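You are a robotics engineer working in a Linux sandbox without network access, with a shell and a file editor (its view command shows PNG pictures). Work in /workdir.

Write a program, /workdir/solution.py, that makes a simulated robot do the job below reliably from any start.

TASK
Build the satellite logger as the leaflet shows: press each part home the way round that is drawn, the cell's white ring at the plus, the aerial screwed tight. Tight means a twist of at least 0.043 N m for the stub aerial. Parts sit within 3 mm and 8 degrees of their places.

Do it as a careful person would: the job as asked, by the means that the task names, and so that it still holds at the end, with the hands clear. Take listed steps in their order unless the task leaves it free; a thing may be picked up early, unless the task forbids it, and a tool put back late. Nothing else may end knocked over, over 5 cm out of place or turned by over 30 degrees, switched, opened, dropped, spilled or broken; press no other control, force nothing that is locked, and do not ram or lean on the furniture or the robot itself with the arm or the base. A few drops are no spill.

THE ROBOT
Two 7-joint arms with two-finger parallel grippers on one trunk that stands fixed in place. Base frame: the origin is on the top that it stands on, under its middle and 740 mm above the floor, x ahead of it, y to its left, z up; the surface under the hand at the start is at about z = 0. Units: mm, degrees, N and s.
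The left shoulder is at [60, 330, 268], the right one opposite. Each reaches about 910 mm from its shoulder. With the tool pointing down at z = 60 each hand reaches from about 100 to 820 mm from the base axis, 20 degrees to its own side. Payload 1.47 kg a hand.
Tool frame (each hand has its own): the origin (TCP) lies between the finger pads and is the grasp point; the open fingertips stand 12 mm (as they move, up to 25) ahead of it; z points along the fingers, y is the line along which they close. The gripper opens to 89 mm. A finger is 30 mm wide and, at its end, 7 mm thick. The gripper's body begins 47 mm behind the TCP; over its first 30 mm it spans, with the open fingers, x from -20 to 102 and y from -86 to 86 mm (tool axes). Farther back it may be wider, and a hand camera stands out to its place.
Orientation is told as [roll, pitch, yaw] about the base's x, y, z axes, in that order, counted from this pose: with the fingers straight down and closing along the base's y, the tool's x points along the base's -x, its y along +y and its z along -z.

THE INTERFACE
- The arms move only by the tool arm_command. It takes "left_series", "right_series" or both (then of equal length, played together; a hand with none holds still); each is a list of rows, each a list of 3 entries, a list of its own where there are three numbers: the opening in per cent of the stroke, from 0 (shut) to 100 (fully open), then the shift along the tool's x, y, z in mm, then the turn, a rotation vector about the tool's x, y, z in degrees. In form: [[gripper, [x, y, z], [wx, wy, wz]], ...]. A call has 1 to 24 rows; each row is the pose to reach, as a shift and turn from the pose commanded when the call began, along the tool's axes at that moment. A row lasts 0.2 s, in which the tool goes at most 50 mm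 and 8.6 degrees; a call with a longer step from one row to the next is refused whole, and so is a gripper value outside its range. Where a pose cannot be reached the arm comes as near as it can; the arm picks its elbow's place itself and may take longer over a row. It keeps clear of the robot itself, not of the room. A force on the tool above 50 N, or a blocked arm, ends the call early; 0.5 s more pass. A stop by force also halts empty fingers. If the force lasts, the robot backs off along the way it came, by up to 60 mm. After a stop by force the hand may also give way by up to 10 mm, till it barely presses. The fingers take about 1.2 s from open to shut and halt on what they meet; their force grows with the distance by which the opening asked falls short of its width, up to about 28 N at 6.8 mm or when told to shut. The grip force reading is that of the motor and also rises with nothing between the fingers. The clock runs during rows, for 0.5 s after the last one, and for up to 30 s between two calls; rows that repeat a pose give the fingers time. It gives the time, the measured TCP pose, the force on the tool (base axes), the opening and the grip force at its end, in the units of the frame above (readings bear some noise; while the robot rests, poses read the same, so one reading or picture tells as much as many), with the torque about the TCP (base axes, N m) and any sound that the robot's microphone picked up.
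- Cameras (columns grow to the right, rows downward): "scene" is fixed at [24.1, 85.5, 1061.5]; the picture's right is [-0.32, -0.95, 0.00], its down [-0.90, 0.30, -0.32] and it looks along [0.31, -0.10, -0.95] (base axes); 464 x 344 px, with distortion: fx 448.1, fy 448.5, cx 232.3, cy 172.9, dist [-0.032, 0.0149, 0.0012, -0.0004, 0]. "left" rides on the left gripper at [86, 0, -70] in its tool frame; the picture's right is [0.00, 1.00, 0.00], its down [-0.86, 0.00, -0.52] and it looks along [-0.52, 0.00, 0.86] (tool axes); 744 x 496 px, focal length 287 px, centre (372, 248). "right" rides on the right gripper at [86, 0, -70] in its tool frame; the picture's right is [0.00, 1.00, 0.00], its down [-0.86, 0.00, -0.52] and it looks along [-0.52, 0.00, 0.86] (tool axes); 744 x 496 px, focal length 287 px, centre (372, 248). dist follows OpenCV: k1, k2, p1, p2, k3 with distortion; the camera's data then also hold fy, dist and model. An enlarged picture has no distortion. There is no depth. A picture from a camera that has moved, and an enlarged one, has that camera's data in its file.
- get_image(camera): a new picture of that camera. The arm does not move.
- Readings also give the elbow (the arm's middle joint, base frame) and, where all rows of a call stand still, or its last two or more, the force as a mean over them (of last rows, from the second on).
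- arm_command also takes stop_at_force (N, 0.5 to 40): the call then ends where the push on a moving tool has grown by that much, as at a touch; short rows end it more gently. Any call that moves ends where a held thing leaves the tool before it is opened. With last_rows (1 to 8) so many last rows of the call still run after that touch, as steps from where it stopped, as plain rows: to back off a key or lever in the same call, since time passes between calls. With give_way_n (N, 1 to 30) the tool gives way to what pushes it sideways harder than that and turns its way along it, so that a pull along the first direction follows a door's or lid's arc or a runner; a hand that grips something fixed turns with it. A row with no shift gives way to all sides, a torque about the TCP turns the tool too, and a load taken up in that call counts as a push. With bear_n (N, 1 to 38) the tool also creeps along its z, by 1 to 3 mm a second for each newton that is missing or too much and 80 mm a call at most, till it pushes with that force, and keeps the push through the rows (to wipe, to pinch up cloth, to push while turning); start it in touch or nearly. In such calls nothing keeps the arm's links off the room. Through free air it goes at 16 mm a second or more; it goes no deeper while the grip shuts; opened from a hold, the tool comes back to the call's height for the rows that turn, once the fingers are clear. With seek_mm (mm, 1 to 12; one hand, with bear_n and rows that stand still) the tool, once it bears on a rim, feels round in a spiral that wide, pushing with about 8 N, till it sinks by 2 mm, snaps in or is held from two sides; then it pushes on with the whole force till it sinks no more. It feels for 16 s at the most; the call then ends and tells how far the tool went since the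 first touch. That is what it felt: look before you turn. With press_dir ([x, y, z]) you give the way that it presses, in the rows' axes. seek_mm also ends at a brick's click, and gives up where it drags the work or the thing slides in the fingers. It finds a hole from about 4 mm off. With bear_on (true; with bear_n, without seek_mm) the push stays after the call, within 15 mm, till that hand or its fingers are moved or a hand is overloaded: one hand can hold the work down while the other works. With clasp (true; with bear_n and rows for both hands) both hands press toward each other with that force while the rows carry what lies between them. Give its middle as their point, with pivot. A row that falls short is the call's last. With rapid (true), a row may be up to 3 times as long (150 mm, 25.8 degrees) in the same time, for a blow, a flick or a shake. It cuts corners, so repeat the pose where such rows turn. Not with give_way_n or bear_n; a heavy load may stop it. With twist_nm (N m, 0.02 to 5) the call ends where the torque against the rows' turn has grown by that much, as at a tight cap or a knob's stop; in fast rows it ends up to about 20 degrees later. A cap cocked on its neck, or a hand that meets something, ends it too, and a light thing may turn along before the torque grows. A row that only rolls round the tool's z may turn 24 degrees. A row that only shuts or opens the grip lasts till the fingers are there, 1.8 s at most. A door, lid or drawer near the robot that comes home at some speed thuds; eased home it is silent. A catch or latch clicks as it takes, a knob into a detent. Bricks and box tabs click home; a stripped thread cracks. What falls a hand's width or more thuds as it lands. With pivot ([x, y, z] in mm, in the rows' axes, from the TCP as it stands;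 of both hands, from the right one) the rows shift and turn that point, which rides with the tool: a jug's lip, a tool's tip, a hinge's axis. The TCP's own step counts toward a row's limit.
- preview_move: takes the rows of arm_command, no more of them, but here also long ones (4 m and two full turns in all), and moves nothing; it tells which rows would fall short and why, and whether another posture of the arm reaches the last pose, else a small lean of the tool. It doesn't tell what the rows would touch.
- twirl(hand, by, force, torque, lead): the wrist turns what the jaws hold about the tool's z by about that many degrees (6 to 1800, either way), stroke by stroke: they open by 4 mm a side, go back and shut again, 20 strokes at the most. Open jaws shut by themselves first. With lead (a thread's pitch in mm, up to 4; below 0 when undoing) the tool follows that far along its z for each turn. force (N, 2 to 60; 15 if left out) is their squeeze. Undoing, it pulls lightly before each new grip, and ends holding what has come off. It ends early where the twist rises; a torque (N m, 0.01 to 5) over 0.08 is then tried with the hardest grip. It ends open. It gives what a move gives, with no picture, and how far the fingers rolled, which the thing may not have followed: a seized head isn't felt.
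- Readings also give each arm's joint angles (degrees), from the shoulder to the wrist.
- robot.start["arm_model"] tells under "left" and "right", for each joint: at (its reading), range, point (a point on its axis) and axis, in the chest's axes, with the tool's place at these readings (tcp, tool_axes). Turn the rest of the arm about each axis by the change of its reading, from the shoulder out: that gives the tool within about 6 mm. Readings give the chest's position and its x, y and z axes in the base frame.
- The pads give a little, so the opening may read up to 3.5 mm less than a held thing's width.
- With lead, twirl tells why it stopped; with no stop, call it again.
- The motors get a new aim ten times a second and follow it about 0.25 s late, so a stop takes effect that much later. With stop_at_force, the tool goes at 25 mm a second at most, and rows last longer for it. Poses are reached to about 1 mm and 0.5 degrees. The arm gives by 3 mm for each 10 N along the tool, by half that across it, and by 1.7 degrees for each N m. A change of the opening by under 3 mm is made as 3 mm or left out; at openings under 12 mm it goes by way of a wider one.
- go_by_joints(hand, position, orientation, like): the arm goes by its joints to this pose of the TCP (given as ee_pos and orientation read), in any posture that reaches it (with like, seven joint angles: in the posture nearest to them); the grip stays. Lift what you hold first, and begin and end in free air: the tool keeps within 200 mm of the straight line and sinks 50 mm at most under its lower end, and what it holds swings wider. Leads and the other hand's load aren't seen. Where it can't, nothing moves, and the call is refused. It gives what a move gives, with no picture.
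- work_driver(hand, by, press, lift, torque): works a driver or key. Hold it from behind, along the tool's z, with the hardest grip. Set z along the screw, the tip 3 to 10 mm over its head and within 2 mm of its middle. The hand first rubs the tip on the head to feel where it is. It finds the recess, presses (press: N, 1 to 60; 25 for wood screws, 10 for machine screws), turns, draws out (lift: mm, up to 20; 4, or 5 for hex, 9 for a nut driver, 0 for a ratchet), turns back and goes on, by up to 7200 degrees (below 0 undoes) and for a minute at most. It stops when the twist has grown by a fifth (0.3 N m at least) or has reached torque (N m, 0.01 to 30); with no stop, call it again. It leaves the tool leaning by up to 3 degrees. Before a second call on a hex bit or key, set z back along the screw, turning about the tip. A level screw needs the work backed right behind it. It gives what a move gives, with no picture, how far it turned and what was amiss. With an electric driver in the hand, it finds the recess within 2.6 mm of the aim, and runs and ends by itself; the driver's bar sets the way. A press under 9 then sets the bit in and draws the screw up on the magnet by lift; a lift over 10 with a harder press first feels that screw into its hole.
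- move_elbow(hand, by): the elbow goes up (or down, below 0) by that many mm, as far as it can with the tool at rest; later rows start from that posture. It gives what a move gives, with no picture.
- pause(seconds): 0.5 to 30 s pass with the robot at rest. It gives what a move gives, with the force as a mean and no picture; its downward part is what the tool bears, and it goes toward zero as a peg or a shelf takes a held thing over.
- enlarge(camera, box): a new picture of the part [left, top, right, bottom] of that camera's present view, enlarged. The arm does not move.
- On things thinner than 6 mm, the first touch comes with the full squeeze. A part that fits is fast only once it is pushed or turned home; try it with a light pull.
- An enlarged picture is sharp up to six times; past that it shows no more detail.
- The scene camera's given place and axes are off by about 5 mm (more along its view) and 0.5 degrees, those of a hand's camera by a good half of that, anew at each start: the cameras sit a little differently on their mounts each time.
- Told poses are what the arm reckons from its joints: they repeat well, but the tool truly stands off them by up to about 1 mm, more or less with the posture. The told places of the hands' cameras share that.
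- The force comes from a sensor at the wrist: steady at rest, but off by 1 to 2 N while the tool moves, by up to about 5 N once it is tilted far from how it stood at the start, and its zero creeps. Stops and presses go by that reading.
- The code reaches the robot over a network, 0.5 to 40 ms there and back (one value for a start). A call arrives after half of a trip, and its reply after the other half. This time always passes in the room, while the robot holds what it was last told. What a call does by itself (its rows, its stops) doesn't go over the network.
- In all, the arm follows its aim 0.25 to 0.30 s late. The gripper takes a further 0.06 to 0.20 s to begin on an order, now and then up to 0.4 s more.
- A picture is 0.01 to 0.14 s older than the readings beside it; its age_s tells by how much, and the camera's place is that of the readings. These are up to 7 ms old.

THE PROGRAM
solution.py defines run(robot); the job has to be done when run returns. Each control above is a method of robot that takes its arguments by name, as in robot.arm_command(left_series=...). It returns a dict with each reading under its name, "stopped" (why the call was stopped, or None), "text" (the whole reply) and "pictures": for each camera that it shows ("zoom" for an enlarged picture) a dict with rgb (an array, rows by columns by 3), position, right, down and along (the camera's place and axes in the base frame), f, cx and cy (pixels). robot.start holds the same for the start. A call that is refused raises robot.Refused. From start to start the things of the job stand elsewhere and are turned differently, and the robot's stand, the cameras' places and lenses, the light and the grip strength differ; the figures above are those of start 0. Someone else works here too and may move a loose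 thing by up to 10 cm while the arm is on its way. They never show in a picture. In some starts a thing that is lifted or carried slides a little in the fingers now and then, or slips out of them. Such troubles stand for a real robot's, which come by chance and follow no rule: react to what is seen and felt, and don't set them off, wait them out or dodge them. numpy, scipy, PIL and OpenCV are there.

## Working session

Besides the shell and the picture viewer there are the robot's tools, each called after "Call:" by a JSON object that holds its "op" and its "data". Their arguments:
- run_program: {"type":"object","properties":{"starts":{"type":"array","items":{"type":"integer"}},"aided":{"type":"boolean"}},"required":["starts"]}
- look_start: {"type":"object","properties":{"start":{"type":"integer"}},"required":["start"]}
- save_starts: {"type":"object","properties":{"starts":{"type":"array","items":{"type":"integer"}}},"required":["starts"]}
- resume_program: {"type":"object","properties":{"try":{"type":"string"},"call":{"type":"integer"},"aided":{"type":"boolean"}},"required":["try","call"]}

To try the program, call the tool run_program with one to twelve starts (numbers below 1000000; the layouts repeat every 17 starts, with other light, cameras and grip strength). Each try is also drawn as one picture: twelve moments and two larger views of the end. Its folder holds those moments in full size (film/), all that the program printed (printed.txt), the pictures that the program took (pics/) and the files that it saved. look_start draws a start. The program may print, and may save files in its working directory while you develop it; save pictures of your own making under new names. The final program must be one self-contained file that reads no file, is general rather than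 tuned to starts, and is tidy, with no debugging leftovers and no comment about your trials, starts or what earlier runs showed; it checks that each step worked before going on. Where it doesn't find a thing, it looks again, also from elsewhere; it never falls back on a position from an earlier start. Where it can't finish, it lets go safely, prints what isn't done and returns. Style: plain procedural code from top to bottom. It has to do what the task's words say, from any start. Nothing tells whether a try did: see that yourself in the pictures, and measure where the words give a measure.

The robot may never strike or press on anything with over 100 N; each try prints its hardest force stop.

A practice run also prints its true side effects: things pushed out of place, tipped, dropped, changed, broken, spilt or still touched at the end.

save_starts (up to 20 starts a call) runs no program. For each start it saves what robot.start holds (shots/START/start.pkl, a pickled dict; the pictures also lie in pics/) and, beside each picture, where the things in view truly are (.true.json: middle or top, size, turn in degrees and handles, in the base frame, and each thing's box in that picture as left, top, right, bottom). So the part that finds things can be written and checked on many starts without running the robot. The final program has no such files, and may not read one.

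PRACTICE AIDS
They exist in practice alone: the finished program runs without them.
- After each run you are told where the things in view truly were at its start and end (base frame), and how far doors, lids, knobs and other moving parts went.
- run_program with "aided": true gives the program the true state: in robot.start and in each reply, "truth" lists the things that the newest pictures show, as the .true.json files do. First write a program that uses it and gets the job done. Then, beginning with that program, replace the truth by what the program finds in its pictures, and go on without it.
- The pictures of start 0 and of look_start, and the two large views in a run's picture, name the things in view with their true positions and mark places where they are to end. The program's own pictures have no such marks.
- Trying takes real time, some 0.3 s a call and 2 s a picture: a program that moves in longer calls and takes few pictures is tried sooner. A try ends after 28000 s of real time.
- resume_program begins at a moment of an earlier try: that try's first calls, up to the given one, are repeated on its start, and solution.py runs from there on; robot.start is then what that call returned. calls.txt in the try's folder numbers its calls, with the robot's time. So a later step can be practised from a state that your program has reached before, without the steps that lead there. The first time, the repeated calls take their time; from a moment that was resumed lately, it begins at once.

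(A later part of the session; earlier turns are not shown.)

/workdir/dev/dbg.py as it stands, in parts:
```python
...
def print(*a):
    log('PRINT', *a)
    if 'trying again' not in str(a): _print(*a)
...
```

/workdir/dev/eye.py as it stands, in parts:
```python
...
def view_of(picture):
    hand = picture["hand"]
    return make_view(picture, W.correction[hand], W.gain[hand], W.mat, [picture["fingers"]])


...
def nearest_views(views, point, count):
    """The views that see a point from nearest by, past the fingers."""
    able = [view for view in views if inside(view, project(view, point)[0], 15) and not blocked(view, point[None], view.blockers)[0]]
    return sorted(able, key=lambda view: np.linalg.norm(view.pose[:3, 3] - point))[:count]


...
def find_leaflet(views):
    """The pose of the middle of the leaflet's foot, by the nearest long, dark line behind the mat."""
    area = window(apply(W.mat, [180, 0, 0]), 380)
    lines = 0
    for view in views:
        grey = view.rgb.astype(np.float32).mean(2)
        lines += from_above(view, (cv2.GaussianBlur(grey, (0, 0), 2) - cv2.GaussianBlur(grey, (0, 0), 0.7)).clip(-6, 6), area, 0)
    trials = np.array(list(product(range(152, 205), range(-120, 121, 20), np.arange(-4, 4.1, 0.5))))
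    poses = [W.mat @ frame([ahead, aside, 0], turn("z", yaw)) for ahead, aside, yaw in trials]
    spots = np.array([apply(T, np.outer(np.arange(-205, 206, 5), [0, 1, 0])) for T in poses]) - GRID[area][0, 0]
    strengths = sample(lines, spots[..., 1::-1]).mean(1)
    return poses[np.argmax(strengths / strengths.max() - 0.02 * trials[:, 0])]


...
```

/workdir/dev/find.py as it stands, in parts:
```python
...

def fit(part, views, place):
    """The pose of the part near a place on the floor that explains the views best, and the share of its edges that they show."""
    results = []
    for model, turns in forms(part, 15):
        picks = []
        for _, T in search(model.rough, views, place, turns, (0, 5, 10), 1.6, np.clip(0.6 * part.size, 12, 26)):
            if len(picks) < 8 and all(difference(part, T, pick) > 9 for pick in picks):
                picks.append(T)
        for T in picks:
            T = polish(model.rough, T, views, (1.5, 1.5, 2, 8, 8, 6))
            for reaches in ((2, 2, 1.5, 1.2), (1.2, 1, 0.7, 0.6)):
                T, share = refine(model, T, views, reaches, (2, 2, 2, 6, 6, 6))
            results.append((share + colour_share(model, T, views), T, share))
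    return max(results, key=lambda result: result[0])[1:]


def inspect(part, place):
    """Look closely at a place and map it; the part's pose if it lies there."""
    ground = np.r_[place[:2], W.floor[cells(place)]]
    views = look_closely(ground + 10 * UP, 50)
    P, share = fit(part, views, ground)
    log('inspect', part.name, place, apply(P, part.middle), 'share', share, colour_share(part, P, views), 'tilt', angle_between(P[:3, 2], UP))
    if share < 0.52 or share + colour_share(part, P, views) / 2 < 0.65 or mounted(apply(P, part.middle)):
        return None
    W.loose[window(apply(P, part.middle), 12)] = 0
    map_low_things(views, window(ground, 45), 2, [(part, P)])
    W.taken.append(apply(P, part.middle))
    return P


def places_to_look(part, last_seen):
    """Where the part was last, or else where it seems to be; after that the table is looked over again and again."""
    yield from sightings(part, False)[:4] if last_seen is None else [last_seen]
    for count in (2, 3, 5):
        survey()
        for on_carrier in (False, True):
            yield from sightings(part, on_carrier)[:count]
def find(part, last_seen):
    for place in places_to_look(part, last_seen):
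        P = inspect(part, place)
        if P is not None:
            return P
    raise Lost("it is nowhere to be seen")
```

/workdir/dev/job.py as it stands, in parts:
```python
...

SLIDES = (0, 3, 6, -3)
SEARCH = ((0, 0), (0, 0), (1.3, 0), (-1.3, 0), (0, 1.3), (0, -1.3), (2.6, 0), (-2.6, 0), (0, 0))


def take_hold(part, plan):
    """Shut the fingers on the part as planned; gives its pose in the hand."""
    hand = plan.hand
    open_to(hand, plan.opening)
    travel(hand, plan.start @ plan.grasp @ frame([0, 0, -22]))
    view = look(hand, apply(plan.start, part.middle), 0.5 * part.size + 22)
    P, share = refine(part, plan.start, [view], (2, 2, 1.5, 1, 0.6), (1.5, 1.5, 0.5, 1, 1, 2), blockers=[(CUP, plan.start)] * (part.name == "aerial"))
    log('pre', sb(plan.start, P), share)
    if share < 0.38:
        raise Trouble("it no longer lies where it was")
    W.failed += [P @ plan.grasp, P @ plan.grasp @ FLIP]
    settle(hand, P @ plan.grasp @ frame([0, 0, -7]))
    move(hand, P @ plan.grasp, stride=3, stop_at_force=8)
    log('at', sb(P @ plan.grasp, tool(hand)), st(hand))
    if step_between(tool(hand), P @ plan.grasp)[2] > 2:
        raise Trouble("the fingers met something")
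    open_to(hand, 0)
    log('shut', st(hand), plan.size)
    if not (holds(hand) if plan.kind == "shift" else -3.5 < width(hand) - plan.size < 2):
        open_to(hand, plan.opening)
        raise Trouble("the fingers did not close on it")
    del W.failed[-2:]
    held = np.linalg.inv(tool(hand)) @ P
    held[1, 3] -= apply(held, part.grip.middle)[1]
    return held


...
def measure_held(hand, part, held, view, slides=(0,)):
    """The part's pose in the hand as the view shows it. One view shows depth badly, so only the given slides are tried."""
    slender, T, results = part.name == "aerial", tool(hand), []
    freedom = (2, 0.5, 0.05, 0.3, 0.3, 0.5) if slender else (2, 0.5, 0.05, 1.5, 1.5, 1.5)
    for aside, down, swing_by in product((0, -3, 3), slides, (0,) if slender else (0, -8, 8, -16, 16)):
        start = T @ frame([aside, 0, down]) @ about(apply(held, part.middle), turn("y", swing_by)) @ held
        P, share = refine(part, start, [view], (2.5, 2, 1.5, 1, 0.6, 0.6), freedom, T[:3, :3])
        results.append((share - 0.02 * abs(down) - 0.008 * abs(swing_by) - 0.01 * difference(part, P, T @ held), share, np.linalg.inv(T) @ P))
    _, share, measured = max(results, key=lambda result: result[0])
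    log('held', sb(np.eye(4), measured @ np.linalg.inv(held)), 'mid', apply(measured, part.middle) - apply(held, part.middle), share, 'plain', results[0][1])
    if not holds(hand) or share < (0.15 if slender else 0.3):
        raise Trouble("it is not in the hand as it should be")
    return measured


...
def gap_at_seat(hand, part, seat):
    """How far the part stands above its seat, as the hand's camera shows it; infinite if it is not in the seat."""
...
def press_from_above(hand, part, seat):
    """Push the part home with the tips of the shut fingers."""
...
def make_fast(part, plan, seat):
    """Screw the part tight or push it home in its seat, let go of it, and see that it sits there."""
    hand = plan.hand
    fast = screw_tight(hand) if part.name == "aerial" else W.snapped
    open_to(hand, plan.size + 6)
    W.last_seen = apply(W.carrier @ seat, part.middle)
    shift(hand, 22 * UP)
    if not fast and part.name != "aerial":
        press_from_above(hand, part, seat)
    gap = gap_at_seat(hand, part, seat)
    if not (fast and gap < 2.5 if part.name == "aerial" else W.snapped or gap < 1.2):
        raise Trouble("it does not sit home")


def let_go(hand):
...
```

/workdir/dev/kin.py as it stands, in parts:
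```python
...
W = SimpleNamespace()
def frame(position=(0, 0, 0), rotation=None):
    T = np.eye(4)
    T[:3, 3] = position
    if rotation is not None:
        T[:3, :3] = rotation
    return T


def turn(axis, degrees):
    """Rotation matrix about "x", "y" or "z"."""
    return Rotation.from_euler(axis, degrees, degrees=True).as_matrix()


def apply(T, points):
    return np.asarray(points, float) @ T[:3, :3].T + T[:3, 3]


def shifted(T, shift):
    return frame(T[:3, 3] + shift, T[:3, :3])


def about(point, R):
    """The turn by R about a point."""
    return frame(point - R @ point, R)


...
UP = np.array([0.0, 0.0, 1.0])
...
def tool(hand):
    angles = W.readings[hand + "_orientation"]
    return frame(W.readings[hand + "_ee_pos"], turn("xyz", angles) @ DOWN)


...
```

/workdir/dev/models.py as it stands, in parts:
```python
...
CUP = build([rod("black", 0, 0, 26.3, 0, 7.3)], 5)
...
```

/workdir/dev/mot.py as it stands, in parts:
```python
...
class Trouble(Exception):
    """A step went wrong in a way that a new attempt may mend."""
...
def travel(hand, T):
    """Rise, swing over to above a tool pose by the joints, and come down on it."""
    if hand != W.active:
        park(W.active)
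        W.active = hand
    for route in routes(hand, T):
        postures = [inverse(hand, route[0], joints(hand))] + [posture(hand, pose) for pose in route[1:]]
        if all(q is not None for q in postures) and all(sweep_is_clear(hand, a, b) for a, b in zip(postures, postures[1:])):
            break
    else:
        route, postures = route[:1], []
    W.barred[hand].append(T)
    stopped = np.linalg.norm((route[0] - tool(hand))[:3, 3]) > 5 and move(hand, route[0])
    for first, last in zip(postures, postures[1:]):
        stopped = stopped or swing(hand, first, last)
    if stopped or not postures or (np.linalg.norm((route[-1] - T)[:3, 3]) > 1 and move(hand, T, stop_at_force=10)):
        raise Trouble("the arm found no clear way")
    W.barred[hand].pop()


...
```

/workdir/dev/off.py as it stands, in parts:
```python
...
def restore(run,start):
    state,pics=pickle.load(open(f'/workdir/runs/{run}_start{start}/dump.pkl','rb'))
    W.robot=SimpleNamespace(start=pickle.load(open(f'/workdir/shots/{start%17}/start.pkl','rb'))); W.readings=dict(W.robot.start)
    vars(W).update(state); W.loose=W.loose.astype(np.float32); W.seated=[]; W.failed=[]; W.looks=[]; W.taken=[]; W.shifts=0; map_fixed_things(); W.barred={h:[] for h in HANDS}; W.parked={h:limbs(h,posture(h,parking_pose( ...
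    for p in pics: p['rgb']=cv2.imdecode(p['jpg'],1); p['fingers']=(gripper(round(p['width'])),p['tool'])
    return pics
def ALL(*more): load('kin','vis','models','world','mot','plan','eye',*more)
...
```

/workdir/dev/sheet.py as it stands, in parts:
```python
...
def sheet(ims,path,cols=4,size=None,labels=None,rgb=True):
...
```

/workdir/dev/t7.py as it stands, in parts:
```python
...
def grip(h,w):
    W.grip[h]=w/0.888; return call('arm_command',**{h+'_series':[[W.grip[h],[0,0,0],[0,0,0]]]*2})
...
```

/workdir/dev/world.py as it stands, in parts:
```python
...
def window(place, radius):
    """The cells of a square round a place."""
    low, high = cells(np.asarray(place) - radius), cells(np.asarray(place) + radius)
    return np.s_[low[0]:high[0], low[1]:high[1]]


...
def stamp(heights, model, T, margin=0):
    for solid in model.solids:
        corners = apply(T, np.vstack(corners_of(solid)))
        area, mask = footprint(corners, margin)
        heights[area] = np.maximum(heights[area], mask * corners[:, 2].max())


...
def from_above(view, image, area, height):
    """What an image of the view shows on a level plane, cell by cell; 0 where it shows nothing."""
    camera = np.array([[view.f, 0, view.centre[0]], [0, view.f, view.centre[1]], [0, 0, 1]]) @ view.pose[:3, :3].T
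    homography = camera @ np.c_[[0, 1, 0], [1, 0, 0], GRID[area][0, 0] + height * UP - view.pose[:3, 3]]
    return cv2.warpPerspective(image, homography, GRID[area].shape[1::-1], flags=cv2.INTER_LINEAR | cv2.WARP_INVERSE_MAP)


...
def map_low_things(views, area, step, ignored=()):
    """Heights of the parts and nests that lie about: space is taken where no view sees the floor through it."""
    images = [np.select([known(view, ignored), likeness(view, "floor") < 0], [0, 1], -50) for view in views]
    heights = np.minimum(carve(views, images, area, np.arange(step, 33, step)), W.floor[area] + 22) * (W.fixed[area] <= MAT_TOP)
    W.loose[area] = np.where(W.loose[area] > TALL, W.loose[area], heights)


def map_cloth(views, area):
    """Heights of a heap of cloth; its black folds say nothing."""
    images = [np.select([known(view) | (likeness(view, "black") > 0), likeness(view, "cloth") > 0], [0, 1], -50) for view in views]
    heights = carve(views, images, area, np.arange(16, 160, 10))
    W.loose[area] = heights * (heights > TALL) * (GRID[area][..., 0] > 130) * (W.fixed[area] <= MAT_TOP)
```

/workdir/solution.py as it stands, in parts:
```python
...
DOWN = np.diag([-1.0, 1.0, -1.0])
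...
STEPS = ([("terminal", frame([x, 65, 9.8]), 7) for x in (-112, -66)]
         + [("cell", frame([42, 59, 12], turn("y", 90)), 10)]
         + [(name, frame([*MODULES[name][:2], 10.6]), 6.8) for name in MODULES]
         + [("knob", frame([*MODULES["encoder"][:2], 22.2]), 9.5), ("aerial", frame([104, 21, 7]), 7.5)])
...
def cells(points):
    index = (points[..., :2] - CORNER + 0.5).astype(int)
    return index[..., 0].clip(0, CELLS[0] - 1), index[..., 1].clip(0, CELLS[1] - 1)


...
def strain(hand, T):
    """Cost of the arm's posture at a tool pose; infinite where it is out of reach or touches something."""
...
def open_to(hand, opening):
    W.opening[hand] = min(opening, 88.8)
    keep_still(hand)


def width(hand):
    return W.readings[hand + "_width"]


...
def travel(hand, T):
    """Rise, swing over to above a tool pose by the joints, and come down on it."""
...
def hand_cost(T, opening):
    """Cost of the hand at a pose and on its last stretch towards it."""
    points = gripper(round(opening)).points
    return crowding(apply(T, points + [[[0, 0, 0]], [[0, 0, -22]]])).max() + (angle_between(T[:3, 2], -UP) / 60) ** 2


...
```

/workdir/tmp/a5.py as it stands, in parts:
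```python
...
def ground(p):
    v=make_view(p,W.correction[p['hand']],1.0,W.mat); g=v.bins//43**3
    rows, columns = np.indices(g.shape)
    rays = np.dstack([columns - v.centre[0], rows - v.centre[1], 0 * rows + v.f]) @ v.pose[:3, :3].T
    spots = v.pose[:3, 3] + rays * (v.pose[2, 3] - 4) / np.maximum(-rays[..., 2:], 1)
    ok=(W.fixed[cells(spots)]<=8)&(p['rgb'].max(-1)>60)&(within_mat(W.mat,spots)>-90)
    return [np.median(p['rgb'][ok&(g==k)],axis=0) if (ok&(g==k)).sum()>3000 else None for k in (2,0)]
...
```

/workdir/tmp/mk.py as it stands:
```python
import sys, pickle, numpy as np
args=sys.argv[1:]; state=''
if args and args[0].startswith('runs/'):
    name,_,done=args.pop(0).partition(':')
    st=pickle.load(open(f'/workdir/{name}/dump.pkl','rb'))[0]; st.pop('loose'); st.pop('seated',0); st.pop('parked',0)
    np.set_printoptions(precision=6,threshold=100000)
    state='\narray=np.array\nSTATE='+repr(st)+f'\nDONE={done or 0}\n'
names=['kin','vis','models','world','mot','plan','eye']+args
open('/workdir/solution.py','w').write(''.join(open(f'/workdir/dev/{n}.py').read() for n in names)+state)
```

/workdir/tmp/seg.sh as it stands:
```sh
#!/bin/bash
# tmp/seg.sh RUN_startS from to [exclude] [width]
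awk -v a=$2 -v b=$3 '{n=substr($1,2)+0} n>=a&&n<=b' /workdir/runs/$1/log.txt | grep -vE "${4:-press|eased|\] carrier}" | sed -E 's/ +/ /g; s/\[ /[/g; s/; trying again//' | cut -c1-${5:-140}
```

```bash
cd /workdir && cat > tmp/j4.py <<'EOF'
exec(open('dev/off.py').read()); ALL('find')
def log(*a): pass
pics=restore('039',73)
ims=[]
wide=[p for p in pics if p['point'] is None]
W.views=[view_of(p) for p in wide[:8]]
area=window(np.array([290,150,0]),130)
end=W.loose[area].copy()
W.loose[:]=0; map_cloth(W.views, window(W.mat[:3, 3], 620)); map_low_things(W.views, window(W.mat[:3, 3], 620), 4)
for m in (W.loose[area],end):
    im=cv2.applyColorMap((m*8).clip(0,255).astype(np.uint8),cv2.COLORMAP_TURBO)[...,::-1].copy(); cv2.circle(im,(135,79),3,(255,255,255),1); ims.append(im)
for v in nearest_views(W.views,np.array([239,155,8.]),3):
    im=from_above(v,v.rgb,area,8); cv2.circle(im,(135,79),3,(255,0,0),1); ims.append(im)
p=[p for p in pics if p['call']==776][0]; v=view_of(p); ims.append(from_above(v,v.rgb,area,8))
sheet([im[::-1,::-1] for im in ims],'tmp/o.png',3,(400,400))
EOF
python3 tmp/j4.py
```

```text
(no output)
```

View /workdir/tmp/o.png

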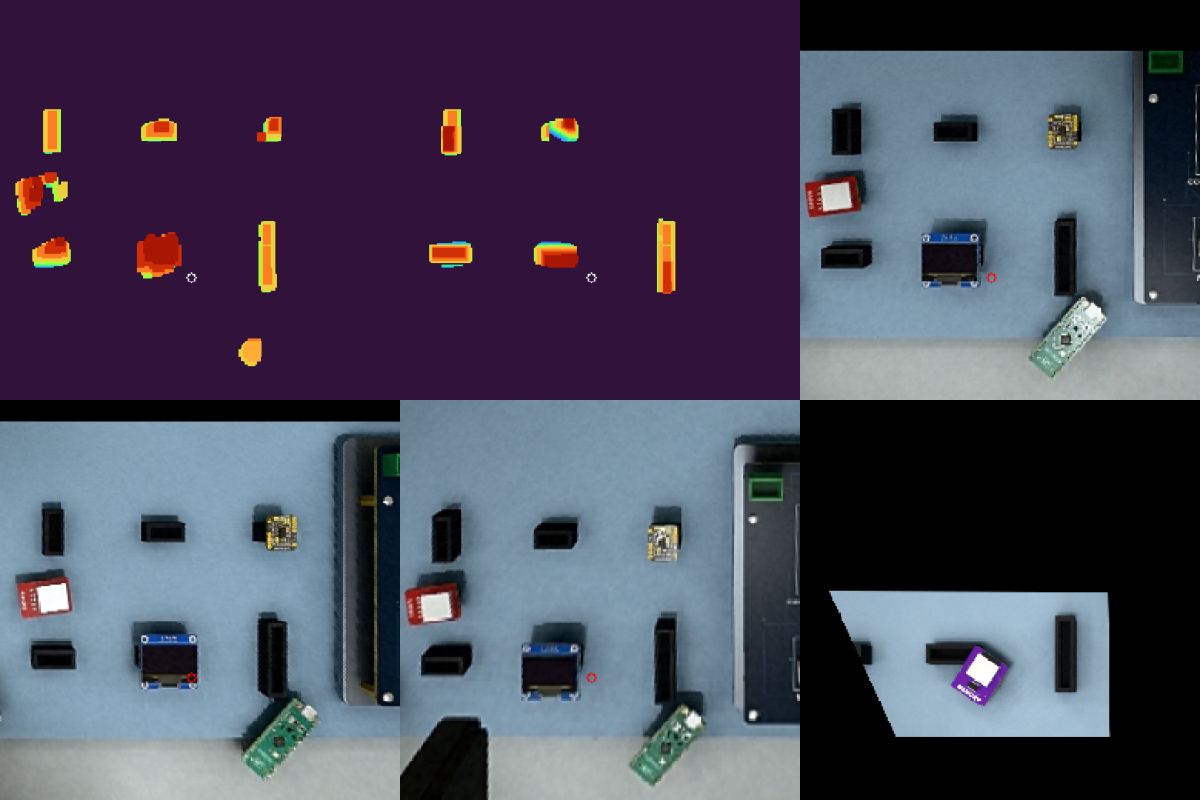

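```bash
cd /workdir && cp -r dev dev_bak_039 && python3 - <<'EOF'
def sub(p,a,b):
    s=open(p).read(); assert s.count(a)==1,(p,a,s.count(a)); open(p,'w').write(s.replace(a,b))
J='dev/job.py'
sub(J,'''def take_hold(part, plan):''','''def squared(part, held):
    """A pose in the hand as the flat pads leave it: square to them and half way between them."""
    axis = held[:3, np.abs(held[1, :3]).argmax()]
    R = Rotation.align_vectors([[0, np.sign(axis[1]), 0]], [axis])[0].as_matrix()
    middle = apply(held, part.grip.middle)
    return shifted(about(middle, R) @ held, [0, -middle[1], 0])


def take_hold(part, plan):''')
sub(J,'''    held = np.linalg.inv(tool(hand)) @ P
    held[1, 3] -= apply(held, part.grip.middle)[1]
    return held
''','''    return squared(part, np.linalg.inv(tool(hand)) @ P)
''')
sub(J,'''    slender, T, results = part.name == "aerial", tool(hand), []
    freedom = (2, 0.5, 0.05, 0.3, 0.3, 0.5) if slender else (2, 0.5, 0.05, 1.5, 1.5, 1.5)
    for aside, down, swing_by in product((0, -3, 3), slides, (0,) if slender else (0, -8, 8, -16, 16)):
        start = T @ frame([aside, 0, down]) @ about(apply(held, part.middle), turn("y", swing_by)) @ held
''','''    slender, T, held, results = part.name == "aerial", tool(hand), squared(part, held), []
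    for aside, down, swing_by in product((0, -3, 3), slides, (0,) if slender else SWINGS):
        start = T @ frame([aside, 0, down]) @ about(apply(held, part.middle), turn("y", swing_by)) @ held
        freedom = (2, 0.5, 0.05, 0.05, 1.5 if swing_by else 0.1, 0.04)
''')
sub(J,'''SLIDES = (0, 3, 6, -3)
''','''SLIDES = (0, 3, 6, -3)
SWINGS = (0, -4, 4, -10, 10, -17, 17)
''')
sub(J,'''    if not fast and part.name != "aerial":
        press_from_above(hand, part, seat)
    gap = gap_at_seat(hand, part, seat)
''','''    gap = gap_at_seat(hand, part, seat)
    if not fast and part.name != "aerial" and gap < np.inf:
        press_from_above(hand, part, seat)
        gap = gap_at_seat(hand, part, seat)
''')
F='dev/find.py'
sub(F,'''def fit(part, views, place):
    """The pose of the part near a place on the floor that''','''def fit(part, views, place, radius):
    """The pose of the part within a radius of a place on the floor that''')
sub(F,"1.6, np.clip(0.6 * part.size, 12, 26)):","1.6, radius):")
sub(F,"def inspect(part, place):","def inspect(part, place, radius):")
sub(F,"fit(part, views, ground)","fit(part, views, ground, radius)")
sub(F,'''    W.loose[window(apply(P, part.middle), 12)] = 0
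    map_low_things(views, window(ground, 45), 2, [(part, P)])
    W.taken.append(apply(P, part.middle))
    return P
''','''    W.taken.append(apply(P, part.middle))
    under = window(W.taken[-1], 14)
    W.loose[under] = 0
    map_low_things(views, window(ground, 45), 2, [(part, P)])
    if apply(P, part.hull)[:, 2].min() > ground[2] + 1.5:  # it hides the nest that it sits in
        W.loose[under] = np.maximum(W.loose[under], ground[2] + 0.5)
    if part.name == "aerial" and P[2, 2] > 0.9:
        stamp(W.loose, CUP, shifted(P, 2 * UP))
    return P
''')
sub(F,'''        P = inspect(part, place)
''','''        P = inspect(part, place, 32 if place is last_seen else np.clip(0.6 * part.size, 12, 26))
''')
sub('dev/eye.py','range(152, 205)','range(159, 205)')
sub('dev/mot.py','''raise Trouble("the arm found no clear way")''','''raise Trouble("the arm did not get through")''')
EOF
cat > tmp/j5.py <<'EOF'
exec(open('dev/off.py').read()); ALL('find')
def log(*a): pass
import sys
for run,s,true in (('039',70,(621,18)),('039',72,(619,-78)),('039',69,(620,123)),('039',71,(608,-143))):
    pics=restore(run,s)
    wide=[p for p in pics if p['point'] is None]
    groups=[[wide[0]]]
    for a,b in zip(wide,wide[1:]):
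        if b['call']-a['call']>14: groups.append([])
        groups[-1].append(b)
    for g in groups:
        T=find_leaflet([view_of(p) for p in g]); print(s,len(g),T[:2,3],'true foot',true[0]-99,true[1])
EOF
python3 tmp/j5.py; grep -n "fit(" tmp/g*.py tmp/h*.py dev/set.py | head
```

```text
70 8 [523.99  11.98] true foot 522 18
70 8 [523.    31.99] true foot 522 18
70 8 [523.    31.99] true foot 522 18
72 8 [522.13 -66.71] true foot 520 -78
72 8 [521.15 -46.71] true foot 520 -78
69 8 [522.27 113.09] true foot 521 123
69 8 [521.24 133.08] true foot 521 123
71 8 [ 509.38 -147.37] true foot 509 -143
71 8 [ 508.38 -147.38] true foot 509 -143
tmp/g1.py:13:                T,sh=fit(part,V,g); cs=colour_share(part,T,V); mid=apply(T,(part.hull.min(0)+part.hull.max(0))/2)
tmp/h0.py:12:            T,sh=fit(part,V[:1],np.r_[c[:2],0]); print(k,n,sh,apply(T,part.middle),c,T[2,:3]); V=V[:1]*2
```

```bash
cd /workdir && cat > dev/drop.py <<'EOF'

# dev only: lets each part fall once, to practise the recovery
DROPPED, RNG = set(), np.random.default_rng(int(time.time()))
_lift = lift
def lift(hand):
    _lift(hand)
    name, seat, _ = STEPS[len(W.seated)]
    if len(W.seated) in DROPPED or RNG.random() > DROP.get(name, 0.5): return DROPPED.add(len(W.seated))
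    DROPPED.add(len(W.seated))
    for _ in range(200):
        t = RNG.uniform(0.1, 1)
        place = (1 - t) * tool(hand)[:3, 3] + t * (W.carrier @ seat)[:3, 3]; place[2] = 130
        T = frame(place, turn('z', RNG.uniform(0, 360)) @ turn('y', RNG.uniform(-50, 50)) @ turn('x', RNG.uniform(-25, 25)) @ DOWN)
        if strain(hand, T) + hand_cost(T, 40) < 3: break
    travel(hand, T)
    log('TEST DROP', name, place, 'over carrier', W.floor[cells(place)] > 10)
    open_to(hand, width(hand) + 14); open_to(hand, 0)
    raise Trouble('test drop')
DROP = dict(terminal=0.3, cell=0.6, knob=1, aerial=1)
EOF
python3 tmp/mk.py find dbg job && python3 -c "import ast;ast.parse(open('solution.py').read())"
```

```text
(no output)
```

Call:
{"op": "run_program", "data": {"starts": [74,77,80,81,83,84], "aided": true}}

```text
start 74: the program ran to its end; ended at 1636 s after 1097 calls; force stops 0; side effects: none; picture: runs/040_start74/film.png
truly, at the start (base frame, mm): carrier board middle [308.0, 32.0, 29.0], turned -90.0 degrees; logger controller middle [260.0, 401.0, 14.0], turned 131.0 degrees; logger display middle [253.0, 277.0, 18.0], turned -90.0 degrees; satellite receiver middle [167.0, 161.0, 8.0], turned -18.0 degrees; motion sensor middle [333.0, 207.0, 18.0], turned -90.0 degrees; memory module middle [202.0, 352.0, 14.0], turned -89.0 degrees; radio module middle [389.0, 312.0, 15.0], turned 101.0 degrees; charging module middle [64.0, -187.0, 6.0], turned -148.0 degrees; menu encoder middle [274.0, -150.0, 19.0], turned 154.0 degrees; screw terminal middle [449.0, 53.0, 15.0], turned 104.0 degrees; screw terminal middle [157.0, -220.0, 7.0], turned 139.0 degrees; menu knob middle [124.0, -129.0, 8.0], turned -26.0 degrees; stub aerial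 middle [323.0, -283.0, 36.0], turned -90.0 degrees; logger cell middle [417.0, -240.0, 17.0], turned -147.0 degrees; leaflet middle [599.0, -23.0, 133.0], turned -90.0 degrees; logger work board middle [338.0, 32.0, 9.0], turned -90.0 degrees
truly, at the end (base frame, mm): carrier board middle [308.0, 32.0, 29.0], turned -90.0 degrees; logger controller middle [335.0, 114.0, 40.0], turned -90.0 degrees; logger display middle [270.0, 54.0, 39.0], turned -90.0 degrees; satellite receiver middle [332.0, 62.0, 43.0], turned -90.0 degrees; motion sensor middle [322.0, 12.0, 39.0], turned -91.0 degrees; memory module middle [266.0, 114.0, 40.0], turned -90.0 degrees; radio module middle [316.0, -34.0, 40.0], turned -90.0 degrees; charging module middle [264.0, -50.0, 40.0], turned -90.0 degrees; menu encoder middle [268.0, 0.0, 49.0], turned -90.0 degrees; screw terminal middle [374.0, 144.0, 44.0], turned -90.0 degrees; screw terminal middle [374.0, 98.0, 44.0], turned -90.0 degrees; menu knob middle [268.0, 0.0, 62.0], turned -62.0 degrees; stub aerial middle [330.0, -72.0, 66.0], turned -150.0 degrees; logger cell middle [368.0, -10.0, 44.0], turned -90.0 degrees; logger work board middle [338.0, 32.0, 9.0], turned -90.0 degrees; leaflet middle [599.0, -23.0, 133.0], turned -90.0 degrees

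start 77: the program ran to its end; ended at 1324 s after 914 calls; force stops 0; side effects: none; picture: runs/040_start77/film.png
truly, at the start (base frame, mm): carrier board middle [308.0, -68.0, 29.0], turned -90.0 degrees; logger controller middle [148.0, 27.0, 6.0], turned 72.0 degrees; logger display middle [253.0, 177.0, 18.0], turned -90.0 degrees; satellite receiver middle [216.0, 280.0, 16.0], turned -178.0 degrees; motion sensor middle [333.0, 107.0, 18.0], turned -90.0 degrees; memory module middle [209.0, 110.0, 14.0], turned -82.0 degrees; radio module middle [167.0, 215.0, 7.0], turned -47.0 degrees; charging module middle [132.0, -155.0, 6.0], turned 41.0 degrees; menu encoder middle [218.0, -269.0, 16.0], turned -67.0 degrees; screw terminal middle [473.0, -78.0, 15.0], turned -20.0 degrees; screw terminal middle [245.0, -440.0, 15.0], turned 42.0 degrees; menu knob middle [284.0, -445.0, 16.0], turned 31.0 degrees; stub aerial middle [323.0, -383.0, 36.0], turned -90.0 degrees; logger cell middle [422.0, -359.0, 17.0], turned -126.0 degrees; leaflet middle [601.0, -31.0, 133.0], turned -91.0 degrees; logger work board middle [338.0, -68.0, 9.0], turned -90.0 degrees
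truly, at the end (base frame, mm): carrier board middle [308.0, -68.0, 29.0], turned -90.0 degrees; logger controller middle [335.0, 14.0, 40.0], turned -90.0 degrees; logger display middle [270.0, -46.0, 39.0], turned -90.0 degrees; satellite receiver middle [332.0, -38.0, 42.0], turned -90.0 degrees; motion sensor middle [322.0, -88.0, 39.0], turned -90.0 degrees; memory module middle [266.0, 14.0, 40.0], turned -90.0 degrees; radio module middle [316.0, -134.0, 40.0], turned -90.0 degrees; charging module middle [264.0, -150.0, 40.0], turned -90.0 degrees; menu encoder middle [268.0, -100.0, 49.0], turned -91.0 degrees; screw terminal middle [374.0, 44.0, 44.0], turned -90.0 degrees; screw terminal middle [374.0, -2.0, 44.0], turned -90.0 degrees; menu knob middle [269.0, -101.0, 62.0], turned 88.0 degrees; stub aerial middle [330.0, -172.0, 66.0], turned -150.0 degrees; logger cell middle [368.0, -110.0, 44.0], turned -90.0 degrees; logger work board middle [338.0, -68.0, 9.0], turned -90.0 degrees; leaflet middle [602.0, -31.0, 133.0], turned -91.0 degrees

start 80: the program ran to its end; ended at 942 s after 638 calls; force stops 1, the hardest at 54 N; side effects: none; picture: runs/040_start80/film.png
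truly, at the start (base frame, mm): carrier board middle [308.0, 82.0, 29.0], turned -90.0 degrees; logger controller middle [49.0, 148.0, 6.0], turned 33.0 degrees; logger display middle [253.0, 327.0, 18.0], turned -90.0 degrees; satellite receiver middle [223.0, 441.0, 16.0], turned 87.0 degrees; motion sensor middle [333.0, 257.0, 18.0], turned -90.0 degrees; memory module middle [389.0, 443.0, 14.0], turned 55.0 degrees; radio module middle [115.0, 105.0, 7.0], turned 63.0 degrees; charging module middle [384.0, -272.0, 14.0], turned 129.0 degrees; menu encoder middle [272.0, -145.0, 16.0], turned -107.0 degrees; screw terminal middle [411.0, -114.0, 15.0], turned 44.0 degrees; screw terminal middle [320.0, -299.0, 15.0], turned 122.0 degrees; menu knob middle [103.0, -39.0, 8.0], turned -122.0 degrees; stub aerial middle [323.0, -233.0, 36.0], turned -90.0 degrees; logger cell middle [410.0, -172.0, 17.0], turned -147.0 degrees; leaflet middle [607.0, 32.0, 133.0], turned -91.0 degrees; logger work board middle [338.0, 82.0, 9.0], turned -90.0 degrees
truly, at the end (base frame, mm): carrier board middle [308.0, 82.0, 29.0], turned -90.0 degrees; logger controller middle [127.0, 170.0, 6.0], turned 14.0 degrees; logger display middle [253.0, 327.0, 18.0], turned -90.0 degrees; satellite receiver middle [332.0, 111.0, 43.0], turned -90.0 degrees; motion sensor middle [333.0, 257.0, 18.0], turned -90.0 degrees; memory module middle [389.0, 443.0, 14.0], turned 55.0 degrees; radio module middle [115.0, 105.0, 7.0], turned 63.0 degrees; charging module middle [384.0, -272.0, 14.0], turned 128.0 degrees; menu encoder middle [273.0, -145.0, 16.0], turned -107.0 degrees; screw terminal middle [374.0, 148.0, 44.0], turned -90.0 degrees; menu knob middle [103.0, -39.0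, 8.0], turned -122.0 degrees; stub aerial middle [323.0, -233.0, 36.0], turned -90.0 degrees; logger cell middle [368.0, 40.0, 44.0], turned -90.0 degrees
Stopped: all attempts failed. Not done: controller, radio, sensor, display, memory, charger, encoder, knob, aerial

start 81: the program ran to its end; ended at 1846 s after 1110 calls; force stops 0; side effects: none; picture: runs/040_start81/film.png
truly, at the start (base frame, mm): carrier board middle [258.0, -18.0, 29.0], turned -90.0 degrees; logger display middle [203.0, 227.0, 18.0], turned -90.0 degrees; satellite receiver middle [333.0, 266.0, 16.0], turned 134.0 degrees; motion sensor middle [283.0, 157.0, 18.0], turned -90.0 degrees; memory module middle [123.0, 38.0, 6.0], turned -31.0 degrees; radio module middle [76.0, 110.0, 7.0], turned -178.0 degrees; charging module middle [249.0, -373.0, 14.0], turned -161.0 degrees; menu encoder middle [296.0, -369.0, 16.0], turned 134.0 degrees; screw terminal middle [384.0, -47.0, 15.0], turned 171.0 degrees; screw terminal middle [366.0, -343.0, 15.0], turned -117.0 degrees; menu knob middle [390.0, -294.0, 16.0], turned -105.0 degrees; stub aerial middle [273.0, -333.0, 36.0], turned -90.0 degrees; logger cell middle [344.0, -243.0, 21.0], turned -90.0 degrees; leaflet middle [549.0, -87.0, 133.0], turned -92.0 degrees; logger work board middle [288.0, -18.0, 9.0], turned -90.0 degrees
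truly, at the end (base frame, mm): carrier board middle [258.0, -18.0, 29.0], turned -90.0 degrees; logger controller middle [70.0, 239.0, 6.0], turned 94.0 degrees; logger display middle [203.0, 227.0, 18.0], turned -90.0 degrees; satellite receiver middle [327.0, 144.0, 16.0], turned 59.0 degrees; motion sensor middle [283.0, 157.0, 18.0], turned -90.0 degrees; memory module middle [123.0, 38.0, 6.0], turned -31.0 degrees; radio module middle [76.0, 110.0, 7.0], turned -178.0 degrees; charging module middle [249.0, -373.0, 14.0], turned -161.0 degrees; menu encoder middle [296.0, -369.0, 16.0], turned 134.0 degrees; screw terminal middle [324.0, 48.0, 44.0], turned -90.0 degrees; screw terminal middle [324.0, 94.0, 44.0], turned -90.0 degrees; menu knob middle [390.0, -294.0, 16.0], turned -105.0 degrees; stub aerial middle [273.0, -333.0, 36.0], turned -90.0 degrees; logger cell middle [318.0, -60.0, 44.0], turned -90.0 degrees; logger work board middle [288.0, -18.0, 9.0], turned -90.0 degrees; leaflet middle [549.0, -87.0, 133.0], turned -92.0 degrees
Stopped: all attempts failed. Not done: receiver, controller, radio, sensor, display, memory, charger, encoder, knob, aerial

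start 83: the program ran to its end; ended at 1866 s after 1296 calls; force stops 0; side effects: none; picture: runs/040_start83/film.png
truly, at the start (base frame, mm): carrier board middle [308.0, 32.0, 29.0], turned -90.0 degrees; logger controller middle [387.0, 280.0, 14.0], turned -140.0 degrees; logger display middle [253.0, 277.0, 18.0], turned -90.0 degrees; satellite receiver middle [178.0, 98.0, 8.0], turned -132.0 degrees; motion sensor middle [333.0, 207.0, 18.0], turned -90.0 degrees; memory module middle [113.0, 90.0, 6.0], turned 48.0 degrees; radio module middle [212.0, 399.0, 15.0], turned 53.0 degrees; charging module middle [62.0, -150.0, 6.0], turned 139.0 degrees; menu encoder middle [436.0, -203.0, 16.0], turned -128.0 degrees; screw terminal middle [348.0, -147.0, 15.0], turned -90.0 degrees; screw terminal middle [399.0, -337.0, 15.0], turned -117.0 degrees; menu knob middle [237.0, -135.0, 16.0], turned -35.0 degrees; stub aerial middle [323.0, -283.0, 36.0], turned -90.0 degrees; logger cell middle [394.0, -193.0, 21.0], turned -90.0 degrees; logger work board middle [338.0, 32.0, 9.0], turned -90.0 degrees; leaflet middle [623.0, 133.0, 133.0], turned -90.0 degrees
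truly, at the end (base frame, mm): carrier board middle [308.0, 32.0, 29.0], turned -90.0 degrees; logger controller middle [335.0, 114.0, 40.0], turned -90.0 degrees; logger display middle [270.0, 54.0, 39.0], turned -90.0 degrees; satellite receiver middle [332.0, 62.0, 42.0], turned -90.0 degrees; motion sensor middle [322.0, 12.0, 39.0], turned -90.0 degrees; memory module middle [266.0, 114.0, 40.0], turned -90.0 degrees; radio module middle [316.0, -34.0, 40.0], turned -90.0 degrees; charging module middle [264.0, -50.0, 41.0], turned -89.0 degrees; menu encoder middle [268.0, 0.0, 49.0], turned -90.0 degrees; screw terminal middle [374.0, 144.0, 44.0], turned -90.0 degrees; screw terminal middle [374.0, 98.0, 44.0], turned -90.0 degrees; menu knob middle [268.0, 0.0, 62.0], turned -40.0 degrees; stub aerial middle [276.0, -68.0, 38.0], turned 167.0 degrees; logger cell middle [368.0, -10.0, 44.0], turned -90.0 degrees; logger work board middle [338.0, 32.0, 9.0], turned -90.0 degrees
Stopped: it is nowhere to be seen. Not done: aerial

start 84: the program ran to its end; ended at 1481 s after 970 calls; force stops 0; side effects: none; picture: runs/040_start84/film.png
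truly, at the start (base frame, mm): carrier board middle [349.0, 72.0, 29.0], turned -2.0 degrees; logger controller middle [190.0, 323.0, 6.0], turned 5.0 degrees; logger display middle [253.0, 277.0, 18.0], turned -90.0 degrees; satellite receiver middle [281.0, 332.0, 16.0], turned -172.0 degrees; motion sensor middle [333.0, 207.0, 18.0], turned -90.0 degrees; memory module middle [148.0, 207.0, 6.0], turned 30.0 degrees; radio module middle [333.0, 347.0, 19.0], turned -90.0 degrees; charging module middle [282.0, -335.0, 14.0], turned -15.0 degrees; menu encoder middle [262.0, -94.0, 16.0], turned 160.0 degrees; screw terminal middle [344.0, -39.0, 15.0], turned 78.0 degrees; screw terminal middle [174.0, -161.0, 9.0], turned 81.0 degrees; menu knob middle [202.0, -284.0, 16.0], turned 1.0 degrees; stub aerial middle [323.0, -283.0, 36.0], turned -90.0 degrees; logger cell middle [366.0, -252.0, 17.0], turned 119.0 degrees; leaflet middle [609.0, 61.0, 133.0], turned -89.0 degrees; logger work board middle [338.0, 32.0, 9.0], turned -90.0 degrees
truly, at the end (base frame, mm): carrier board middle [349.0, 72.0, 29.0], turned -3.0 degrees; logger controller middle [268.0, 102.0, 40.0], turned -3.0 degrees; logger display middle [325.0, 35.0, 40.0], turned -3.0 degrees; satellite receiver middle [320.0, 97.0, 43.0], turned -3.0 degrees; motion sensor middle [370.0, 85.0, 39.0], turned -3.0 degrees; memory module middle [265.0, 33.0, 40.0], turned -3.0 degrees; radio module middle [415.0, 77.0, 40.0], turned -3.0 degrees; charging module middle [429.0, 24.0, 41.0], turned -4.0 degrees; menu encoder middle [379.0, 30.0, 49.0], turned -2.0 degrees; screw terminal middle [240.0, 143.0, 44.0], turned -3.0 degrees; screw terminal middle [286.0, 141.0, 44.0], turned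 -3.0 degrees; menu knob middle [380.0, 30.0, 62.0], turned -59.0 degrees; stub aerial middle [454.0, 89.0, 66.0], turned -123.0 degrees; logger cell middle [394.0, 130.0, 44.0], turned -3.0 degrees; leaflet middle [609.0, 61.0, 133.0], turned -89.0 degrees; logger work board middle [338.0, 32.0, 9.0], turned -90.0 degrees
```

```bash
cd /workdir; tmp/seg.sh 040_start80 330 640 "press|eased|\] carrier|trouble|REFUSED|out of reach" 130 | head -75
```

```text
[333 499] pre [-0. -0. 0.6 0.6 0.1 0.1] 0.75
[335 501] at [-0.7 -0.3 -0.3 0. 0.2 0. ] p [419.8 125.4 38.8] f [-1.8 0.1 0. ] tq [0.01, -0.18, 0.08] w 21.2
[336 503] shut p [420.1 124.9 39. ] f [-1.9 0.2 0.3] tq [-0.02, -0.19, 0.07] w 12.8 12.8
[341 513] held [-3.7 -1.1 3.1 -0. 10.5 -0. ] mid [1.79 -1.07 3.03] 0.64 plain 0.46
[342 516] ! arm_command stopped in row 4 (left hand): the force on the tool passed its limit at 54 N (the readings are from after 
[342 516] PRINT terminal: the hand did not get to its place
[353 528] inspect terminal [437.8 256.1 69.7] [420.67 241.95 13.57] share 0.87 0.87 tilt 91.24
[353 528] plan terminal left turn 9.39 lean 51.24 to tilt 0.0 [436. 231.01 15.5 ]
[358 546] pre [-0.4 -0.1 0.4 0.6 0.1 -0. ] 0.82
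[362 550] at [0.2 0.5 -0.6 -0. -0.2 0. ] p [401.4 247.2 37.7] f [-2. 0.2 -0.1] tq [-0.01, -0.2, 0.05] w 26.4
[363 551] shut p [401.5 247.3 37.8] f [-2. 0.1 0. ] tq [0.0, -0.22, 0.05] w 16.8 16.9
[369 564] held [2.4 0.7 0. 0. -0. -0. ] mid [2.38 0.72 0. ] 0.58 plain 0.57
[378 573] down [-0.3 -0.1 0. -0. -0.1 0. ] p [436.4 208.5 40.3] f [-1.3 0.4 0.8] tq [0.01, -0.11, -0.11] w 16.8
[388 582] inspect terminal [435.69 230.94 19.5 ] [435.28 232.06 19. ] share 0.8 0.8 tilt 0.31
[388 582] plan terminal left seat 0.68 lean 0.31 to tilt 0.0 [373.57 148.57 41.3 ]
[392 593] pre [0.2 0.3 0.1 -0.1 -0.5 0.1] 0.9
[396 597] at [-0.1 -0.3 0.2 -0.3 0.1 0.1] p [435.1 232.6 41.7] f [-1.3 0.3 -0.3] tq [-0.04, -0.2, -0.03] w 21.5
[397 598] shut p [435. 232.7 41.7] f [-1.3 0.3 -0.4] tq [-0.04, -0.2, -0.03] w 13.3 12.8
[402 605] held [0.5 0.5 -0. 0. -0. 0. ] mid [0.47 0.48 -0. ] 0.73 plain 0.73
[417 618] ! arm_command None heard: snap
[418 619] enter terminal (0, 0) early -2.01 left -0.71 True
[421 621] gap [0.1 -0. -0. 0.2 -0.4 -0.1] 0.78
[421 621] DONE terminal
[429 635] inspect cell [410.61 -171.06 16.52] [411.05 -171.05 16.45] share 0.81 0.83 tilt 90.0
[429 635] plan cell right shift 4.44 lean 0.0 to tilt 0.0 [423.83 -83.11 17.2 ]
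[435 654] pre [-0. 0.3 0.2 -0.3 -0.2 -0.2] 0.83
[441 660] at [-0.3 0.1 -0.1 -0.1 -0.1 -0.2] p [410.8 -171.3 31.1] f [-0.4 0.4 0. ] tq [-0.06, -0.06, 0.03] w 72.8
[442 661] shut p [410.6 -171.3 31.1] f [-0.4 0.5 0. ] tq [-0.05, -0.08, 0.02] w 64.7 64.0
[454 674] down [0.5 0.1 -0.1 -0.5 -0.1 0.2] p [426.9 -80.6 31.3] f [-0.7 0.2 1. ] tq [-0.07, -0.02, 0.02] w 64.7
[464 685] inspect cell [424.08 -83.01 16.72] [427.52 -80.41 16.5 ] share 0.81 0.88 tilt 89.58
[464 685] plan cell right seat 1.17 lean 0.42 to tilt 0.0 [367.13 40.57 43.5 ]
[468 696] pre [0.3 0.1 0.5 0.3 0.2 0. ] 0.77
[473 700] at [-0. 0.7 0.5 0.1 0. -0.1] p [428.1 -81. 36.8] f [-0.4 0.4 0. ] tq [-0.06, -0.04, 0.03] w 27.3
[474 702] shut p [427.5 -80.2 36.8] f [-0.7 0.3 0.1] tq [-0.06, -0.06, 0.03] w 18.0 18.4
[479 708] held [-0.3 0.1 -0. 0. -0. 0. ] mid [-0.28 0.12 -0.01] 0.82 plain 0.82
[492 720] ! arm_command None heard: snap
[493 720] enter cell (0, 0) early -3.93 left -0.67 True
[496 722] gap [-0.4 0. -0.1 -0.1 1.2 0.1] 0.83
[496 722] DONE cell
[505 744] inspect receiver [221.19 442.99 17.48] [221.09 442.18 18.3 ] share 0.72 0.79 tilt 2.31
[505 744] plan receiver left shift 5.36 lean 15.04 to tilt 2.31 [369.87 290.06 16.69]
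[510 761] pre [-0.2 0. 0.3 0.3 -1.5 0.4] 0.68
[516 766] at [-0.6 -0.1 1.2 -0.1 0.1 -0. ] p [221.6 443.4 37.5] f [-1.6 -0.1 -0.3] tq [0.02, -0.23, 0.03] w 43.5
[517 768] shut p [221.6 443.4 37.6] f [-2. 0. -0.1] tq [0.0, -0.24, 0.04] w 33.9 34.0
[530 784] down [0.4 -0.1 0.1 0. -0. -0.2] p [372.3 290.3 37.9] f [-2.2 0.1 2.7] tq [0.0, -0.18, -0.02] w 33.9
[540 792] inspect receiver [370.36 290.93 18.95] [368.92 290.54 18.85] share 0.69 0.86 tilt 1.8
[540 792] plan receiver left seat 0.51 lean 1.8 to tilt 0.0 [332.52 112.55 42.1 ]
[544 803] pre [0.2 0.5 -0.2 -0.3 -0.9 -0.1] 0.56
[550 808] at [-0.2 -0.5 -0.1 -0.2 -0.2 0.3] p [368.1 291.1 37.8] f [-1.5 0. 0. ] tq [0.01, -0.22, -0.02] w 42.9
[551 810] shut p [368.9 291.4 37.8] f [-1.7 0. 0.1] tq [0.02, -0.24, -0.02] w 33.9 34.0
[556 816] held [-0.4 0.8 0. -0. 3.5 0. ] mid [0.79 0.79 0. ] 0.51 plain 0.44
[570 828] ! arm_command None heard: snap
[571 830] enter receiver (0, 0) early -1.13 left 0.65 True
[574 831] gap [0.3 0.1 1.4 -0.6 2.6 0. ] 0.59
[574 831] DONE receiver
[582 853] inspect controller [46.74 150.86 6.25] [49.36 150.27 5.99] share 0.59 0.52 tilt 0.41
[582 853] plan controller left shift 8.15 lean 15.0 to tilt 0.41 [387.21 259.04 16.36]
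[586 867] pre [0. 0. 0. 0. 0. -0.1] 0.02
[586 867] PRINT controller: it no longer lies where it was
[590 874] PRINT controller: the arm did not get through
[593 878] PRINT controller: the arm did not get through
[596 882] PRINT controller: the arm did not get through
[599 887] PRINT controller: the arm did not get through
[602 891] PRINT controller: the arm did not get through
[605 896] PRINT controller: the arm did not get through
[608 900] PRINT controller: the arm did not get through
[611 905] PRINT controller: the arm did not get through
[614 910] PRINT controller: the arm did not get through
[617 914] PRINT controller: the arm did not get through
[620 919] PRINT controller: the arm did not get through
[623 924] PRINT controller: the arm did not get through
[626 929] PRINT controller: the arm did not get through
[629 933] PRINT controller: the arm did not get through
[632 938] PRINT controller: the arm did not get through
[634 940] PRINT Stopped: all attempts failed. Not done: controller, radio, sensor, display, memory, charger, encoder, knob, aerial
```

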